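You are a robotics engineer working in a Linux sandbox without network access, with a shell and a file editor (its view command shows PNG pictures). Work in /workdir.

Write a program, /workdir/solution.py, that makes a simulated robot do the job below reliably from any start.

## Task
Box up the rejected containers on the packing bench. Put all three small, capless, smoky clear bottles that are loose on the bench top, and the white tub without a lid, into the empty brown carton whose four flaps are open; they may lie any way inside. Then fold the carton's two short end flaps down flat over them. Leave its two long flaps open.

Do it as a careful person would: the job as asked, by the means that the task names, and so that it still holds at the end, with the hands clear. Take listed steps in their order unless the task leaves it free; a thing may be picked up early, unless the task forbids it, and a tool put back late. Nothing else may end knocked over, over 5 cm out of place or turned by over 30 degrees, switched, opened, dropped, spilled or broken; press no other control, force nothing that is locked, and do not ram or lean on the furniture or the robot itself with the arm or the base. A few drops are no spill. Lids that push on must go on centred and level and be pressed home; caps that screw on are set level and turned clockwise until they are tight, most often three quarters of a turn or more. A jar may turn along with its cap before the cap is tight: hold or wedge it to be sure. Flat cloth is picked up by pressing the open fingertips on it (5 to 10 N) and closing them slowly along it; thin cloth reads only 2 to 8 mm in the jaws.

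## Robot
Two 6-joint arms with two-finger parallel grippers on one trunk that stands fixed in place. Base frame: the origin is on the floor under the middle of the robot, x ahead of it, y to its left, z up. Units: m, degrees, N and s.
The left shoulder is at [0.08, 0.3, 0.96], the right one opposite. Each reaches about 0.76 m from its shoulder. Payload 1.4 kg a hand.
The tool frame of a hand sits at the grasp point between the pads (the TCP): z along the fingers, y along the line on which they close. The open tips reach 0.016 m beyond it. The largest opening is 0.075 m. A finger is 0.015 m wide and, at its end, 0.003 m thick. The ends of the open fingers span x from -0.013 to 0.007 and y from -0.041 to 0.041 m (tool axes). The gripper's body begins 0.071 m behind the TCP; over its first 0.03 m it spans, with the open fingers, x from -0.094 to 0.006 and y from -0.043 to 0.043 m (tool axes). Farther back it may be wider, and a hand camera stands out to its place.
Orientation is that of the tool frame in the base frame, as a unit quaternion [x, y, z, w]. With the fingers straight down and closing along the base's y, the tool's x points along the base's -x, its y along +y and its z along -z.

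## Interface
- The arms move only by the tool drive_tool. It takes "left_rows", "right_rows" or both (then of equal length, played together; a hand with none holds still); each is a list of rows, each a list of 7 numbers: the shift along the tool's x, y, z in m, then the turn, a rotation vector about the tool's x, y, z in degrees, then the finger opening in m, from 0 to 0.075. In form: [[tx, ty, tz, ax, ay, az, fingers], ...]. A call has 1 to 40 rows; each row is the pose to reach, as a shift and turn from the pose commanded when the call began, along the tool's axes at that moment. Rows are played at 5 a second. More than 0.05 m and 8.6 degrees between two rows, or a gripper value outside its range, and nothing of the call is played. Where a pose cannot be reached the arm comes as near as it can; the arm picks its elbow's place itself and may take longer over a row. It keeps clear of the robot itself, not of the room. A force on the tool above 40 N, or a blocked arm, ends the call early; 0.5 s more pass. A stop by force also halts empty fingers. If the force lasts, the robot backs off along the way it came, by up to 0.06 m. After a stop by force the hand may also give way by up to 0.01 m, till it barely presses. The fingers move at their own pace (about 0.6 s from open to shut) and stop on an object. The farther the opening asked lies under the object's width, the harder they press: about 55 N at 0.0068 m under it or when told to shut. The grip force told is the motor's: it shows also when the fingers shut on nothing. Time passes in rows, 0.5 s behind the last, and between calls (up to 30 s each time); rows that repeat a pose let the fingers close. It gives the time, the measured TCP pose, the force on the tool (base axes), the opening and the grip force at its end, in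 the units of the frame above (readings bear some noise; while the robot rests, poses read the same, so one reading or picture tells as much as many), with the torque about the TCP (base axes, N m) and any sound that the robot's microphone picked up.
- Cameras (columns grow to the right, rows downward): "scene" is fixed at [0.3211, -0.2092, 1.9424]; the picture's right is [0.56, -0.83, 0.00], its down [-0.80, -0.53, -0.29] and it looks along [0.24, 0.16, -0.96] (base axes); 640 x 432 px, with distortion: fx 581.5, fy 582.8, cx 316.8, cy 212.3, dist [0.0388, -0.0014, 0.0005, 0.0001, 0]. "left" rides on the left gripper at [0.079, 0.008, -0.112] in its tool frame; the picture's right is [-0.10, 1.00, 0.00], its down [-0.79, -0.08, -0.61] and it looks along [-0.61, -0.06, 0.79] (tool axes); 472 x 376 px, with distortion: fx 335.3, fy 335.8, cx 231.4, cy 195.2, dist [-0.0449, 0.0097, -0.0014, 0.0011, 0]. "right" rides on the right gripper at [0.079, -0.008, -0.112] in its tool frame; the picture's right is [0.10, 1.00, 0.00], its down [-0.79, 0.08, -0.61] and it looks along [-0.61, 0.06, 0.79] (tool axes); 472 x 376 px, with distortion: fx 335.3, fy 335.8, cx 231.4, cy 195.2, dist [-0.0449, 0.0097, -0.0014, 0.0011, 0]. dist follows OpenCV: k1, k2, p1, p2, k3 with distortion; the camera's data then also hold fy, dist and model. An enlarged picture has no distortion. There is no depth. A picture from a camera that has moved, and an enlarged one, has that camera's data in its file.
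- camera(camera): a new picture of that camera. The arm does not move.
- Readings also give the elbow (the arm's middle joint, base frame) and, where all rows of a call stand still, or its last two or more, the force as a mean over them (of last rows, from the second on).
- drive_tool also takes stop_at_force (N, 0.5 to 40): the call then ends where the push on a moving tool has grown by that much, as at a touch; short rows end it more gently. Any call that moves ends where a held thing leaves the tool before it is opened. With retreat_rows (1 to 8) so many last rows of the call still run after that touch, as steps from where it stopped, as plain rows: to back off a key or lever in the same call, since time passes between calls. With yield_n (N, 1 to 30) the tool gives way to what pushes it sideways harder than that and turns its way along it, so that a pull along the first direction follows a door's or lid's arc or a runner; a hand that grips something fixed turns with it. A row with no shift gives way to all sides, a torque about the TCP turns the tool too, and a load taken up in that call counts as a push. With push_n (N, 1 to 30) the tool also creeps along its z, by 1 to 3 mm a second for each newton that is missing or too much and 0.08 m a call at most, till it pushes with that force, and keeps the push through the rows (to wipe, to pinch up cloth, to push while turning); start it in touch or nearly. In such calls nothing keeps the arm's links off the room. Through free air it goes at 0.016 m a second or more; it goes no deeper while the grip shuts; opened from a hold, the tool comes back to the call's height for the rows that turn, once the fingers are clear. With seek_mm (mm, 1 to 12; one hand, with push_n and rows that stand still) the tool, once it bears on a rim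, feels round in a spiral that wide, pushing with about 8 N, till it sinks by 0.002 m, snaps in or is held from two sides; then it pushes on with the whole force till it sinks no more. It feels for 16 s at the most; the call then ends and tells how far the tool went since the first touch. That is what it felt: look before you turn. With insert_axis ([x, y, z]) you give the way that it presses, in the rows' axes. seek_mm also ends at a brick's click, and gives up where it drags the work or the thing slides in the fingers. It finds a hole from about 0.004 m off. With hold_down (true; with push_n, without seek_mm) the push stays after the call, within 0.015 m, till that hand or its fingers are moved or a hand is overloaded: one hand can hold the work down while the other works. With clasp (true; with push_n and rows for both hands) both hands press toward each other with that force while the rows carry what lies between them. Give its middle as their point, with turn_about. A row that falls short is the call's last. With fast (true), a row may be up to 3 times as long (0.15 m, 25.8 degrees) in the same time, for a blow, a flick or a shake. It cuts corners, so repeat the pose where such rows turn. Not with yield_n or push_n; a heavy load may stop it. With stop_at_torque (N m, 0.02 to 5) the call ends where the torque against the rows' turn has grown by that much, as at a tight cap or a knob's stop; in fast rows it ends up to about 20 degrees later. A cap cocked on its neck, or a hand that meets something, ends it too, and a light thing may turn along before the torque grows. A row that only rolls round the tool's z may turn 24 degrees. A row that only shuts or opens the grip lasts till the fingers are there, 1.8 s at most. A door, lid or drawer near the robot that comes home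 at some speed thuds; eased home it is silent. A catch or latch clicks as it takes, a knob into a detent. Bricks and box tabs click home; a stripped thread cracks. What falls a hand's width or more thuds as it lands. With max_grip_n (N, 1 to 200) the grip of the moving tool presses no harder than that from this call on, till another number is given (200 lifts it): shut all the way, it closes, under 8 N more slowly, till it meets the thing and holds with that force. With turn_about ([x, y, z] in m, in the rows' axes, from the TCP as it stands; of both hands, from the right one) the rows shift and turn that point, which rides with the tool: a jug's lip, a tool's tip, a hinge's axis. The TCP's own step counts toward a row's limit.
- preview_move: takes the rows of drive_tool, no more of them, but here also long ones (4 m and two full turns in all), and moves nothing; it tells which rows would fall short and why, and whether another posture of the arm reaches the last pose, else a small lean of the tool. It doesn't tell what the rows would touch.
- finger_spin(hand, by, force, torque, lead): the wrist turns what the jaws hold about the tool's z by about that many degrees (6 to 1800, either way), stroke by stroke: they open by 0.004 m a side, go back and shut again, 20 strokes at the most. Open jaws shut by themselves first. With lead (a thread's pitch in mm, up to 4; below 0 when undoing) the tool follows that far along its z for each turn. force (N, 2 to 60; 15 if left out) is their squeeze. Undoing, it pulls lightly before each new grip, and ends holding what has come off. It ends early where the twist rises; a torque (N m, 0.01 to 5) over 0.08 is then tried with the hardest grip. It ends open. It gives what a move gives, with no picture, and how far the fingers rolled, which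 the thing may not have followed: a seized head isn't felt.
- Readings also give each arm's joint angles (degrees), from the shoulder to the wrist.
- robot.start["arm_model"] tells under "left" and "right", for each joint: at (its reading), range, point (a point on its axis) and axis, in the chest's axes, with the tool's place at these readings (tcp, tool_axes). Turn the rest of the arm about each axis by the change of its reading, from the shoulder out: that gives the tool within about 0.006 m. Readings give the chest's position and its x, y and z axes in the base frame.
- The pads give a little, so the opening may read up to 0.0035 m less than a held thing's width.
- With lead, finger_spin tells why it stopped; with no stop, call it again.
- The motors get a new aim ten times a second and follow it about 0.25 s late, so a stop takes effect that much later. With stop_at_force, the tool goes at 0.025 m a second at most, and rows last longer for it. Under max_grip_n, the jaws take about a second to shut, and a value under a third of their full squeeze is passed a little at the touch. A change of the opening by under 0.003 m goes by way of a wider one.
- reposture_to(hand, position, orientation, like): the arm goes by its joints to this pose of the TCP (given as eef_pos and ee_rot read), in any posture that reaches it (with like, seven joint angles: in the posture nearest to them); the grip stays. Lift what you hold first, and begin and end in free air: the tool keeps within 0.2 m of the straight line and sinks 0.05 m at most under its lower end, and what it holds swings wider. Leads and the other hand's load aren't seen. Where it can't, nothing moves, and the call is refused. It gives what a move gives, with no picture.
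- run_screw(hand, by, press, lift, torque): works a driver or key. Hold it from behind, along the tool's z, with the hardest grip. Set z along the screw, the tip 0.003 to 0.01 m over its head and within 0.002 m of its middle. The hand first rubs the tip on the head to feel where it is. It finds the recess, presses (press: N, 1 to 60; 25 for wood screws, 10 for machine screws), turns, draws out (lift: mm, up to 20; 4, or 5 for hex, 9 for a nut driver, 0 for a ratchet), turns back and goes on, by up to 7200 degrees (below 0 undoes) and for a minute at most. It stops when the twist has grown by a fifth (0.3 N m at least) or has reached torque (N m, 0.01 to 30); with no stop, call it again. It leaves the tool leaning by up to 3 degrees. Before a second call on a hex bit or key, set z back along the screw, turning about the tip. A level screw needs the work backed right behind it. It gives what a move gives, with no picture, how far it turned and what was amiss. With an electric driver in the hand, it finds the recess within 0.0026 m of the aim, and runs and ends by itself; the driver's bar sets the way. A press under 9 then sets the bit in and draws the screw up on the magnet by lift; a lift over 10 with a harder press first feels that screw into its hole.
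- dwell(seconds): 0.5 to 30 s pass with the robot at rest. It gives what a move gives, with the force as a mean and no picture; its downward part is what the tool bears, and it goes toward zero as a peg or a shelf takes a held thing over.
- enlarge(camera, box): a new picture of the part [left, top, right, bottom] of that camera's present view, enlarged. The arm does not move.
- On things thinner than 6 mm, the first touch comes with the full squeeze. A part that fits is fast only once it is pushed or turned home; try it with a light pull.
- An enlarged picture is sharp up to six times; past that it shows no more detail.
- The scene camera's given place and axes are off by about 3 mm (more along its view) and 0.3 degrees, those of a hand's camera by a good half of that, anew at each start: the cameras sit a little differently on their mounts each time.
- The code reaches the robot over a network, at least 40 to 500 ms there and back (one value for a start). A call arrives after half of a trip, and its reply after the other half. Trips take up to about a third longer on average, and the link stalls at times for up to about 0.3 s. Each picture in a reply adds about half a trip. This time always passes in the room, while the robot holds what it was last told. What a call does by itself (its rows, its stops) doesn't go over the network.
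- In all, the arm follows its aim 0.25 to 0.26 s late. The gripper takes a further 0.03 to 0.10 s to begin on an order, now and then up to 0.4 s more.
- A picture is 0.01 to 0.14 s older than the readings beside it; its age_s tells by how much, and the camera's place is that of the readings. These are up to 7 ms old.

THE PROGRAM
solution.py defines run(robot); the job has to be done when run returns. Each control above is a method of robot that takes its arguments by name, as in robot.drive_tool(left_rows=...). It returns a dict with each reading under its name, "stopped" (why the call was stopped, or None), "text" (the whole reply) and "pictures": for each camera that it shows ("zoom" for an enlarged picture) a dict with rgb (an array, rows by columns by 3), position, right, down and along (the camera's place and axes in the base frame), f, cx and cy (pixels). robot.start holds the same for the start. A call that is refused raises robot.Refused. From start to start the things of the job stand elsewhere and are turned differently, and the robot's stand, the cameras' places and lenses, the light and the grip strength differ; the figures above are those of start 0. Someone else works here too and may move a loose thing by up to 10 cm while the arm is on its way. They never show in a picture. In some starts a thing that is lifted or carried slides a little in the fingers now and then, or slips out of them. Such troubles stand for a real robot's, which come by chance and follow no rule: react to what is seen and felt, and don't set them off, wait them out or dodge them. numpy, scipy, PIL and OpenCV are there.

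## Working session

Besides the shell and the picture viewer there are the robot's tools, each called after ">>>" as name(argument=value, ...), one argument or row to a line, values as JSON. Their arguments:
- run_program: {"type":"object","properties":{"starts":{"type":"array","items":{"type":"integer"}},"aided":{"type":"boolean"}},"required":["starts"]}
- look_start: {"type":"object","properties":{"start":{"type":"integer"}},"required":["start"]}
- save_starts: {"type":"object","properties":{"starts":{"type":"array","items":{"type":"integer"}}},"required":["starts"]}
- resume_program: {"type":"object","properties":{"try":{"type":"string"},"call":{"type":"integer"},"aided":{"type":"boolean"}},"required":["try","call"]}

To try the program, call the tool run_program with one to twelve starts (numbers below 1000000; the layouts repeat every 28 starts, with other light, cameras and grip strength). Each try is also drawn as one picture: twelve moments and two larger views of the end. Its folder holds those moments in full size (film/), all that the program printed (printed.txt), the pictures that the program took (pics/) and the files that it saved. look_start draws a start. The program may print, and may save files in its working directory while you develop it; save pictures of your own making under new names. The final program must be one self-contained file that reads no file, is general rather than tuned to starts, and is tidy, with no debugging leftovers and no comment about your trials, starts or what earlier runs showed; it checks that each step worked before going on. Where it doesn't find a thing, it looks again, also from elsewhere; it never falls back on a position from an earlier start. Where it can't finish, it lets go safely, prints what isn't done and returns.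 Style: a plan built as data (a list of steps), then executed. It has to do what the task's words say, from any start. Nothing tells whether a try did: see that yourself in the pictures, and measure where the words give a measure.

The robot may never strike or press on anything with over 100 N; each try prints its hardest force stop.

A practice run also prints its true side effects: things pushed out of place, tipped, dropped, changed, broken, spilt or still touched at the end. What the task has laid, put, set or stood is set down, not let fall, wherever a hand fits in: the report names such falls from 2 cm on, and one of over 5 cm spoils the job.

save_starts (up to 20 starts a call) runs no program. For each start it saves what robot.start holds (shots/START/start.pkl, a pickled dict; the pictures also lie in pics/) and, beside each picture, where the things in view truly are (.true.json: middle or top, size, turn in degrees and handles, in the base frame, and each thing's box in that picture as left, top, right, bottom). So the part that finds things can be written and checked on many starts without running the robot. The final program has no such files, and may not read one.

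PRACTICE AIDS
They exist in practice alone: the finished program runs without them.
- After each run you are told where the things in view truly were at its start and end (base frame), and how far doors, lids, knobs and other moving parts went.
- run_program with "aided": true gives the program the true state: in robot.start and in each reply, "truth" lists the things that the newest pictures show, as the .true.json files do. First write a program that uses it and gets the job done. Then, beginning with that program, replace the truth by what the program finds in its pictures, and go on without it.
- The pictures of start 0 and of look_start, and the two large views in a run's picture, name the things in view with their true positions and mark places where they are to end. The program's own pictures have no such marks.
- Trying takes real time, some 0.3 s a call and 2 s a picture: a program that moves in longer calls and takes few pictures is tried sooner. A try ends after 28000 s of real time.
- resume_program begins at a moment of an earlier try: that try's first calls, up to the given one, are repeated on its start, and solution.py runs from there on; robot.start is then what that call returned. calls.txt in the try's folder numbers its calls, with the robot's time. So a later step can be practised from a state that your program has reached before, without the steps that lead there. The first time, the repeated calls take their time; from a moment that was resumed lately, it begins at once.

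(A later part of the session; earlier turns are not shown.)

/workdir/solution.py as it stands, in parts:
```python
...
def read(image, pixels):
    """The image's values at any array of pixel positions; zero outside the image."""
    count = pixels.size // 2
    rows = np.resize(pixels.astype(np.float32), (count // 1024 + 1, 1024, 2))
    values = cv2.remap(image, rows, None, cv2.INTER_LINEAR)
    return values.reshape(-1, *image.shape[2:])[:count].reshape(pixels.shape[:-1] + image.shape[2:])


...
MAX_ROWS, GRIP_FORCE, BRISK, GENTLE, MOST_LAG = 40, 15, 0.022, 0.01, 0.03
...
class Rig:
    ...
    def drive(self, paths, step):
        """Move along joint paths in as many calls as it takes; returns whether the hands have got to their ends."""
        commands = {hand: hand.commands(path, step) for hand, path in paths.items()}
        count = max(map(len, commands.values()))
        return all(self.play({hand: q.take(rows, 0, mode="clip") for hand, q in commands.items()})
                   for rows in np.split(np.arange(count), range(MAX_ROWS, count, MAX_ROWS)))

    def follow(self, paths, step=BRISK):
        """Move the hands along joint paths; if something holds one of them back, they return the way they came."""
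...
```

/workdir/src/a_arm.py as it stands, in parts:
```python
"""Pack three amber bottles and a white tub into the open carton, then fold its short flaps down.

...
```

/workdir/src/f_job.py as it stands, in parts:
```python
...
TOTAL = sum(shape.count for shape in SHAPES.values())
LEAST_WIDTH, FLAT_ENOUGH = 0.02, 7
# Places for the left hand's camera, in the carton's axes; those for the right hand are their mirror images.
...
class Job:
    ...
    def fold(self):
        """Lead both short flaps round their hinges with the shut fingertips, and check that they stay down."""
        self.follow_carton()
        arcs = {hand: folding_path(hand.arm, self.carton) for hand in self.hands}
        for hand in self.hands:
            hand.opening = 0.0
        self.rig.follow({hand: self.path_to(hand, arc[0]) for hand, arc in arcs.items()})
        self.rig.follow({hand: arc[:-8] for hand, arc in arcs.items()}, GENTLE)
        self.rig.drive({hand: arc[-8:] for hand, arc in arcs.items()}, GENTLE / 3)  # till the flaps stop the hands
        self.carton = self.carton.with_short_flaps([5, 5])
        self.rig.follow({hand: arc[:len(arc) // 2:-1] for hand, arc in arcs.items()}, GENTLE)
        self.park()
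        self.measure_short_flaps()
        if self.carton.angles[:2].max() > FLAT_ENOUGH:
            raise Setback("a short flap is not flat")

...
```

```bash
cd /workdir && cat src_v1/f_job.py; cat src_v1/z_dbg.py
```

```text
# ---------------------------------------------------------------- the job

TOTAL = sum(shape.count for shape in SHAPES.values())
LEAST_WIDTH, FLAT_ENOUGH = 0.02, 10
# Places for the left hand's camera, in the carton's axes; those for the right hand are their mirror images.
SIGHTING_PLACES = [(-0.38, 0.10, 1.12), (-0.25, 0.20, 1.18), (-0.33, 0.30, 1.02), (-0.18, 0.40, 1.10),
                   (-0.08, 0.42, 1.02)]
# Such places for a search, each with the point to look at.
LOOKOUTS = [((-0.20, 0.42, 1.08), (0.0, 0.22, 0.86)), ((-0.30, 0.35, 1.12), (0.0, 0.48, 0.86)),
            ((-0.15, 0.14, 1.24), (0.0, -0.02, 0.86))]


class Job:
    """What is known of the bench, and the steps of the job. A step raises Setback unless it has worked."""

    def __init__(self, robot):
        self.rig = Rig(robot)
        self.hands = list(self.rig.hands.values())
        self.carton, self.loose, self.packed, self.tried, self.taken_from = None, [], [], [], None

    def obstacles(self, without=None):
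        solids = [item.solid() for item in self.loose if item is not without]
        solids += [item.solid(-GRAZE) for item in self.packed]
        return solids + (self.carton.solids() if self.carton else [])

    def path_to(self, hand, q):
        return plan_path(hand.arm, hand.q, q, hand.body(), self.obstacles() + [BENCH, EQUIPMENT])

    def travel(self, hand, p, rot):
        self.rig.follow({hand: self.path_to(hand, hand.arm.joints(p, rot))})

    def rise(self, hand, most):
        """Lift the hand straight up, as far as there is room."""
        p, rot = hand.pose()
        points = p + np.linspace(0, most, 8)[:, None] * UP
        gaps = hand.arm.gaps(points, rot, hand.body(), self.obstacles() + [BENCH])
        free = np.cumprod(gaps[1:] > min(gaps[0] - 0.003, 0.008)).sum()
        if free:
            self.rig.slide(hand, rot, points[free])
            self.rig.trim(hand, points[free, 2])

    def park(self):
        """Take the hands back from the bench, out of the scene camera's way."""
        goals = {hand: hand.nominal.joints(np.array([0.27, 0.4 * hand.arm.sign, 1.0]), tool_axes(0, 25))
                 for hand in self.hands}
        paths = {hand: self.path_to(hand, q) for hand, q in goals.items() if np.abs(hand.q - q).max() > 0.05}
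        if paths:
            self.rig.follow(paths)

    def look_from(self, hand, eye, target):
        mirror, hand.opening = np.array([1, hand.arm.sign, 1]), 0.0
        eye, target = self.carton.world([eye * mirror, target * mirror])
        self.travel(hand, *viewpoint(hand.arm, eye, target, self.obstacles()))
        return self.rig.hand_view(hand, self.carton)

    def follow_carton(self):
        """Check where the carton stands; returns the view of it and whether it has moved."""
        for guess in (self.carton, None):
            guess = guess or spot_carton(self.rig.scene_view(bench_part(-0.5, 0.5), None))
            view = self.rig.scene_view(guess.corners(), guess)
            carton, support = refine_carton(view, guess)
            if support > 0.5:
                moved = not self.carton or np.abs(carton.corners() - self.carton.corners()).max() > 0.007
                if moved:
                    self.packed = [item.moved(carton.origin - self.carton.origin) for item in self.packed]
                    self.carton = carton
                return view, moved
        raise Setback("the open carton is not in sight")

    def find_carton(self):
        for hand in self.hands:
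            self.rig.anchor(hand)
        self.park()
        self.follow_carton()

    def calibrate(self, hand):
        """Find the errors of an arm and its camera from views of the carton."""
        hand.correct(0 * ERROR_SPREAD)
        views, postures = zip(*[(self.look_from(hand, eye, (0, 0, 0.92)), hand.q) for eye in SIGHTING_PLACES])

        def model(params):
            corners = Carton(self.carton.state + np.r_[0, 0, 0, params[:4]]).corners()
            cameras = [hand.camera(q, params[4:]) for q in postures]
            return [(corners - position) @ axes for position, axes in cameras]

        self.park()
        if self.follow_carton()[1]:
            raise Setback("the carton was moved while the hand looked at it")
        params, support = fit_carton(views, model, np.r_[[1.5] * 4, ERROR_SPREAD], (25, 16, 10, 6, 4, 2.5, 1.5, 1.2))
        if support.mean() < 0.4:
            raise Setback(f"the {hand.side} camera does not show the carton as expected")
        hand.correct(params[4:])
        self.carton = Carton(self.carton.state + np.r_[0, 0, 0, params[:4]])

    def file(self, found):
        """Sort what was found into loose and packed, and keep such known things as are out of sight now."""
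        def merge(known, seen):
            known.sort(key=lambda item: -min([np.linalg.norm(item.centre - o.centre) for o in seen], default=1))
            for item in known:
                if missing(found)[item.kind] and missing(seen)[item.kind] > missing(known)[item.kind]:
                    seen.append(item)
                    found.append(item)
            return seen

        outside = [item for item in found if not self.carton.holds(item.centre)]
        self.packed = merge(self.packed, [item for item in found if item not in outside])
        self.loose = merge(self.loose, outside)

    def failed_grasps(self, item):
        """The grasps that have been tried on a container which is still in the same place."""
        return [grasp for grasp in self.tried if np.linalg.norm(grasp.item.centre - item.centre) < 0.008]

    def trusted(self):
        """The containers that were found, but for those which the hands have twice failed to take."""
        return [item for item in self.loose if len(self.failed_grasps(item)) < 2] + self.packed

    def survey(self):
        """Find the containers with the scene camera, and look for missing or doubtful ones with the hands' cameras."""
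        self.park()
        views, y = [self.follow_carton()[0]], self.carton.origin[1]
        views += [self.rig.scene_view(bench_part(y + 0.14 * sign, 0.6 * sign), self.carton) for sign in (1, -1)]
        first_view = self.rig.classified("scene", self.rig.overview, self.carton)
        self.file(find_items(views, first_view, self.carton, []))
        for eye, target in LOOKOUTS:
            for hand in self.hands:
                if missing(self.trusted()):
                    view = self.look_from(hand, eye, target)
                    self.park()
                    self.file(find_items([view], first_view, self.carton, self.trusted()))

    def grasps(self):
        """The best grasp for each loose container within reach, the easiest first."""
        grasps = []
        for item in self.loose:
            solids = self.obstacles(item) + [slab(max(EQUIPMENT_X, item.centre[0] + 0.06), EQUIPMENT_TOP)]
            arms = [hand.arm for hand in self.hands if self.carton.local(item.centre)[1] * hand.arm.sign > -HALF_LENGTH]
            options = [best_grasp(arm, item, solids, self.failed_grasps(item)) for arm in arms]
            grasps.append(max(options, key=lambda grasp: grasp.score))
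        grasps = sorted((grasp for grasp in grasps if grasp.score > comfort(-0.5)), key=lambda grasp: -grasp.score)
        if not grasps or grasps[0].score < comfort(-0.015):
            raise Setback("no further container is in sight and within reach")
        return grasps

    def pick(self, hand, grasp):
        """Approach in stages, aiming anew at each, then grip and lift."""
        item, offset, ahead = grasp.item, grasp.p - grasp.item.centre, grasp.rot[:, 2]
        # A poor view will do for a thing that a second survey has found in the same place.
        least_likeness = SIGHTED_LIKENESS[item.kind] * (0.5 if self.failed_grasps(item) else 1)
        self.tried.append(grasp)
        hand.opening = grasp.opening
        self.travel(hand, grasp.p - APPROACH * ahead, grasp.rot)
        for stage in ((APPROACH, APPROACH / 2), (APPROACH / 2, 0)):
            item = sight(self.rig.hand_view(hand, self.carton), item, self.carton, least_likeness)
            self.rig.slide(hand, grasp.rot, *[item.centre + offset - back * ahead for back in stage])
        self.rig.trim(hand, (item.centre + offset)[2])
        p, rot = hand.pose()
        self.rig.set_fingers(hand, 0.0)
        self.loose.remove(grasp.item)
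        self.taken_from, hand.load = (p, rot), item.held(p, rot)
        hand.load.centre[1] = 0
        self.check_grip(hand)
        self.rig.slide(hand, grasp.rot, p + LIFT * UP)
        self.check_grip(hand)

    def check_grip(self, hand):
        if hand.width <= LEAST_WIDTH:
            kind, hand.load = hand.load.kind, None
            raise Setback(f"the {kind} is not in the {hand.side} hand")

    def release(self, hand):
        """Open the fingers, and return the thing that they held."""
        item, hand.load = hand.load.moved(*hand.pose()), None
        self.rig.set_fingers(hand, min(hand.width + RELEASE_GAP, WIDE_OPEN))
        return item

    def place(self, hand, waiting):
        """Carry the load towards the carton, check that it still stands there, and set the load down in it."""
        def way_in():
            loads = [(hand.arm, hand.load)] + [(grasp.arm, grasp.item.held(grasp.p, grasp.rot)) for grasp in waiting]
            p, rot = best_place([Placings(arm, load, self.carton, self.packed) for arm, load in loads])
            return p, rot, self.path_to(hand, hand.arm.joints(p + LIFT * UP, rot))

        p, rot, path = way_in()
        top = np.argmax(hand.arm.pose(path)[0][:, 2])
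        self.rig.follow({hand: path[:top + 1]})
        self.check_grip(hand)
        if self.follow_carton()[1]:
            top, (p, rot, path) = 0, way_in()
        self.rig.follow({hand: path[top:]}, 1.5 * GENTLE)
        self.rig.slide(hand, rot, p)
        self.check_grip(hand)
        self.packed.append(self.release(hand))
        self.rise(hand, LIFT)

    def pack(self, count):
        """See to it that so many containers are in the carton."""
        if not self.loose and len(self.packed) < count:
            self.survey()
        if len(self.packed) < count:
            grasp, *waiting = self.grasps()
            hand = self.rig.hands[grasp.arm.side]
            self.pick(hand, grasp)
            self.place(hand, waiting)
            self.survey()
        if len(self.packed) < count:
            raise Setback("the container is not in the carton")

    def measure_short_flaps(self):
        views = []
        for hand in self.hands:
            views.append(self.look_from(hand, SIGHTING_PLACES[1], (0, 0, 0.92)))
            self.park()
        self.carton = self.carton.with_short_flaps([flap_angle(views, self.carton, index) for index in (0, 1)])

    def fold(self):
        """Lead both short flaps round their hinges with the shut fingertips, and check that they stay down."""
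        self.follow_carton()
        arcs = {hand: folding_path(hand.arm, self.carton) for hand in self.hands}
        for hand in self.hands:
            hand.opening = 0.0
        self.rig.follow({hand: self.path_to(hand, arc[0]) for hand, arc in arcs.items()})
        self.rig.follow({hand: arc[:-8] for hand, arc in arcs.items()}, GENTLE)
        self.rig.follow({hand: arc[-8:] for hand, arc in arcs.items()}, GENTLE / 3)
        self.carton = self.carton.with_short_flaps([5, 5])
        self.rig.follow({hand: arc[:len(arc) // 2:-1] for hand, arc in arcs.items()}, GENTLE)
        self.park()
        self.measure_short_flaps()
        if self.carton.angles[:2].max() > FLAT_ENOUGH:
            raise Setback("a short flap is not flat")

    def put_back(self, hand):
        p, rot = self.taken_from
        if np.linalg.norm(hand.pose()[0] - p) > 1.5 * LIFT:
            self.rise(hand, LIFT)
            self.travel(hand, p + LIFT * UP, rot)
        self.rig.slide(hand, rot, p)
        self.release(hand)

    def withdraw(self):
        """Put back whatever a hand still holds, and take the hands away from the bench."""
        for hand in self.hands:
            if hand.load is not None and hand.width > LEAST_WIDTH:
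                self.put_back(hand)
            hand.load = None
            if hand.pose()[0][0] > 0.35:
                self.rise(hand, 0.07)
        self.park()
        self.loose = []


Step = namedtuple("Step", "name action tries")


def build_plan(job):
    plan = [Step("find the carton", job.find_carton, 2)]
    plan += [Step(f"calibrate the {hand.side} arm", partial(job.calibrate, hand), 3) for hand in job.hands]
    plan += [Step("find the containers", job.survey, 2)]
    plan += [Step(f"pack container {n} of {TOTAL}", partial(job.pack, n), 6) for n in range(1, TOTAL + 1)]
    return plan + [Step("fold the short flaps", job.fold, 3)]


def attempt(name, action, refused):
    try:
        action()
    except (Setback, refused) as setback:
        print(f"{name}: {setback}")
        return False
    return True


def carry_out(job, step, refused):
    """Try a step until it has worked. After a setback the hands let go and withdraw before anything else is done."""
    for _ in range(step.tries):
        if attempt(step.name, step.action, refused):
            return True
        if not any(attempt("withdrawing", job.withdraw, refused) for _ in range(4)):
            break
    return False


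def run(robot):
    job = Job(robot)
    plan = build_plan(job)
    for index, step in enumerate(plan):
        if not carry_out(job, step, robot.Refused):
            print("Not done:", "; ".join(step.name for step in plan[index:]))
            return
    print("The containers are in the carton and its short flaps are down.")


# ================================================================ practice logging
import pickle, time, traceback
np.set_printoptions(precision=1, suppress=True, linewidth=220)
LOG, NOTES, TRUTH, CLOCK = [], [], {}, [0]
def say(*a): NOTES.append('%6.1f ' % CLOCK[0] + ' '.join(map(str, a)))
def hp(R):
    z = R[:, 2]; return '%d/%d' % (round(float(bearing(z))), round(np.degrees(np.arccos(-z[2]))))
def truth_items():
    return [t for t in TRUTH.get('last', []) if 'bottle' in t['name'] or 'tub' in t['name']]
def versus(item):
    c = [t for t in truth_items() if item.kind in t['name']]
    s = '%s%s%s' % (item.kind[0], '' if item.upright else '~', (item.centre[:2] * 1e3).round().astype(int).tolist())
    if not c: return s
    t = min(c, key=lambda t: np.linalg.norm(item.centre - t['centre']))
    return s + 'e%s' % ((item.centre - t['centre']) * 1e3).round().astype(int).tolist() + (' tilt%d' % t['tilt'] if t['tilt'] > 3 else '')
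class Spy:
    def __init__(self, robot): self.robot, self.start, self.Refused = robot, robot.start, robot.Refused
    def __getattr__(self, name):
        def call(**kw):
            try: r = getattr(self.robot, name)(**kw)
            except self.Refused as e: say('REFUSED', name, e); raise
            CLOCK[0] = r.get('t', CLOCK[0])
            if name == 'drive_tool':
                f = max(np.linalg.norm(r[s + '_contact_force']) for s in SIDES)
                if f > 17: say('  force %.0f' % f, [r[s + '_joint angles'][3] for s in SIDES])
            if name == 'dwell': TRUTH['dwells'] = TRUTH.get('dwells', 0) + 1
            if r.get('truth') and r.get('pictures'): TRUTH['last'] = r['truth']
            extra = [l for l in r['text'].split('\n') if any(w in l for w in ('reach', 'sound', 'short', 'heard')) and 'flap' not in l]
            if r.get('stopped') or (extra and not (TRUTH['step'].startswith('fold') and 'thud' in extra[0])): say('STOP', name, r.get('stopped'), extra)
            return r
        return call
def wrap(cls, name, after):
    inner = getattr(cls, name)
    def outer(self, *a, **k):
        out = inner(self, *a, **k); after(self, out, *a, **k); return out
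    setattr(cls, name, outer)
def wrapf(name, after):
    inner = globals()[name]
    def outer(*a, **k):
        t = time.process_time(); out = inner(*a, **k); after(out, *a, **k)
        if time.process_time() - t > 4: say('SLOW', name, round(time.process_time() - t, 1))
        return out
    globals()[name] = outer
_View = View.__init__
def _init(self, picture, position, axes): _View(self, picture, position, axes); self.picture = picture
View.__init__ = _init
def keep(self, view, what, carton):
    pic = dict(view.picture); pic['rgb'] = cv2.imencode('.png', np.asarray(pic['rgb']))[1]
    LOG.append(dict(t=CLOCK[0], cam=what.side if isinstance(what, Hand) else 'scene', step=TRUTH.get('step'), pic=pic, position=view.position, axes=view.axes,
                    clear=np.packbits(view.clear), bench=self.bench[what.side if isinstance(what, Hand) else 'scene'], truth=TRUTH.get('last'), carton=JOB[0].carton and JOB[0].carton.state,
                    q=what.q if isinstance(what, Hand) else None, width=what.width if isinstance(what, Hand) else None))
wrap(Rig, 'hand_view', keep); wrap(Rig, 'scene_view', keep)
def followed(self, out, paths, step=None):
    for hand, path in paths.items():
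        e = (hand.pose()[0] - hand.arm.pose(path[-1])[0]) * 1e3
        TRUTH.setdefault('track', []).append((hand.side, hand.q, path[-1], hand.aim, hand.load is not None))
        if np.linalg.norm(e) > 9 and (np.linalg.norm(e) > 17 or step != GENTLE / 3): say('  track', hand.side, e, np.degrees(hand.q - path[-1]))
wrap(Rig, 'follow', followed)
wrap(Rig, 'set_fingers', lambda self, out, hand, opening: say('  fingers', round(opening, 3), hand.width))
wrap(Job, 'calibrate', lambda self, out, hand: say('calib', np.degrees(hand.errors[:6]), hand.errors[6:9] * 1e3, np.degrees(hand.errors[9:12]), hand.errors[12:] * 1e3, self.carton.angles))
def surveyed(self, out):
    c = [t for t in TRUTH.get('last', []) if t['name'] == 'bench carton']
    say('survey', 'carton', self.carton.origin[:2] * 1e3, round(self.carton.yaw, 1), 'e', c and (self.carton.origin - c[0]['centre'])[:2] * 1e3, 'loose', *map(versus, self.loose), 'packed', *map(versus, self.packed))
wrap(Job, 'survey', surveyed)
wrap(Job, 'grasps', lambda self, out: say('grasp', out[0].arm.side, versus(out[0].item), hp(out[0].rot), 'score %.0f' % (out[0].score * 1e3)))
wrapf('flap_angle', lambda out, *a: say('  flap angle', out))
wrap(Rig, 'trim', lambda self, out, hand, z: abs(hand.pose()[0][2] - z) > 0.005 and say('  trimmed %.0f' % ((hand.pose()[0][2] - z) * 1e3)))
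wrap(Job, 'release', lambda self, out, hand: say('  released at', self.carton.local(out.centre) * 1e3, 'tilt %.0f' % np.degrees(np.arccos(out.axis[2])), hp(hand.pose()[1])))
wrap(Job, 'follow_carton', lambda self, out: out[1] and say('  carton now', self.carton.state * [1e3, 1e3, 1, 1, 1, 1, 1]))
wrapf('fit_carton', lambda out, views, *a: (len(views) > 1 or out[1][0] < 0.62) and say('  support', (out[1] * 100).round()))
wrapf('sight', lambda out, view, item, carton, least: say('  sight', (out.centre - item.centre) * 1e3, '%.2f' % max(likeness([view], out.kind, out.centre[None], s * out.axis[None], True)[0] for s in ((1,) if out.upright else (1, -1)))))
wrapf('best_item', lambda out, views, kind, carton, places, lying: TRUTH.setdefault('scores', []).append('%s%s%.2f' % (kind[0], '~' * lying, out[1])))
wrapf('find_items', lambda out, *a: say('  scores', *TRUTH.pop('scores', [])))
def planned(path, arm, start, goal, hand, solids):
    g = arm.clearance(path, hand, solids).min()
    if g < 0.006: say('  path gap %.0f' % (g * 1e3))
wrapf('plan_path', planned)
def held_note(self, hand, tag):
    if 'truth' in self.robot.start and hand.load is not None and hand.width > 0.02:
        view = self.hand_view(hand, JOB[0].carton); p, rot = hand.pose(); item = hand.load.moved(p, rot); c = [t for t in truth_items() if item.kind in t['name']]
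        if c:
            t = min(c, key=lambda t: np.linalg.norm(item.centre - t['centre'])); level = turn('z', bearing(rot[:, 2]))
            say('  held', tag, hand.side[0], item.kind[0], hp(rot), 'true-believed fwd/left/up', (t['centre'] - item.centre) @ level * 1e3, 'tilt %.0f true %.0f' % (np.degrees(np.arccos(min(1, item.axis[2]))), t['tilt']), 'width', hand.width)
_release = Job.release
def release(self, hand):
    return _release(self, hand)
Job.release = release
_carry_out, _Job, _print, JOB = carry_out, Job.__init__, print, []
def _job(self, robot): _Job(self, robot); JOB.append(self)
Job.__init__ = _job
def carry_out(job, step, refused):
    TRUTH['step'] = step.name
    return _carry_out(job, step, refused)
def print(*a): say('PRINT', *a); _print(*a)
_run = run
def run(robot):
    spy = Spy(robot)
    if len(robot.start.get('pictures') or {}) < 3:
        spy.start = dict(robot.start, pictures={c: robot.camera(camera=c)['pictures'][c] for c in ('scene', 'left', 'right')})
    try: _run(spy)
    except Exception: say(traceback.format_exc()); _print(traceback.format_exc()[-600:])
    finally:
        say('dwells', TRUTH.get('dwells'), 'flaps', [(t['name'][13:], t['now']) for t in TRUTH.get('last', []) if 'bench carton ' in t['name'] and 'now' in t])
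        open('notes.txt', 'w').write('\n'.join(NOTES) + '\n'); pickle.dump(dict(first=JOB and JOB[0].rig.overview.picture, log=LOG, track=TRUTH.get('track')), open('log.pkl', 'wb'))
```

```bash
cd /workdir && rm -rf src_repack && cp -r src src_repack && cp src_v1/* src/ && python3 - <<'E'
p='src/f_job.py'; s=open(p).read()
s=s.replace("LEAST_WIDTH, FLAT_ENOUGH = 0.02, 10","LEAST_WIDTH, FLAT_ENOUGH = 0.02, 7")
old="        self.rig.follow({hand: arc[-8:] for hand, arc in arcs.items()}, GENTLE / 3)\n"
assert old in s
s=s.replace(old,"        self.rig.drive({hand: arc[-8:] for hand, arc in arcs.items()}, GENTLE / 3)  # till the flaps stop the hands\n")
open(p,'w').write(s)
p='src/a_arm.py'; s=open(p).read()
s=s.replace("Pack three amber bottles and a white tub","Pack three smoky bottles and a white tub")
open(p,'w').write(s)
E
sh dev/build.sh; diff dev/solution_v1.py solution.py; python3 -m pyflakes solution.py 2>&1 | head; md5sum solution.py
```

```text
1259
1c1
< """Pack three amber bottles and a white tub into the open carton, then fold its short flaps down.
---
> """Pack three smoky bottles and a white tub into the open carton, then fold its short flaps down.
975c975
< LEAST_WIDTH, FLAT_ENOUGH = 0.02, 10
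---
> LEAST_WIDTH, FLAT_ENOUGH = 0.02, 7
1194c1194
<         self.rig.follow({hand: arc[-8:] for hand, arc in arcs.items()}, GENTLE / 3)
---
>         self.rig.drive({hand: arc[-8:] for hand, arc in arcs.items()}, GENTLE / 3)  # till the flaps stop the hands
python3.13: No module named pyflakes
b6a9bd688f152a89d0200337fb4156df  solution.py
```

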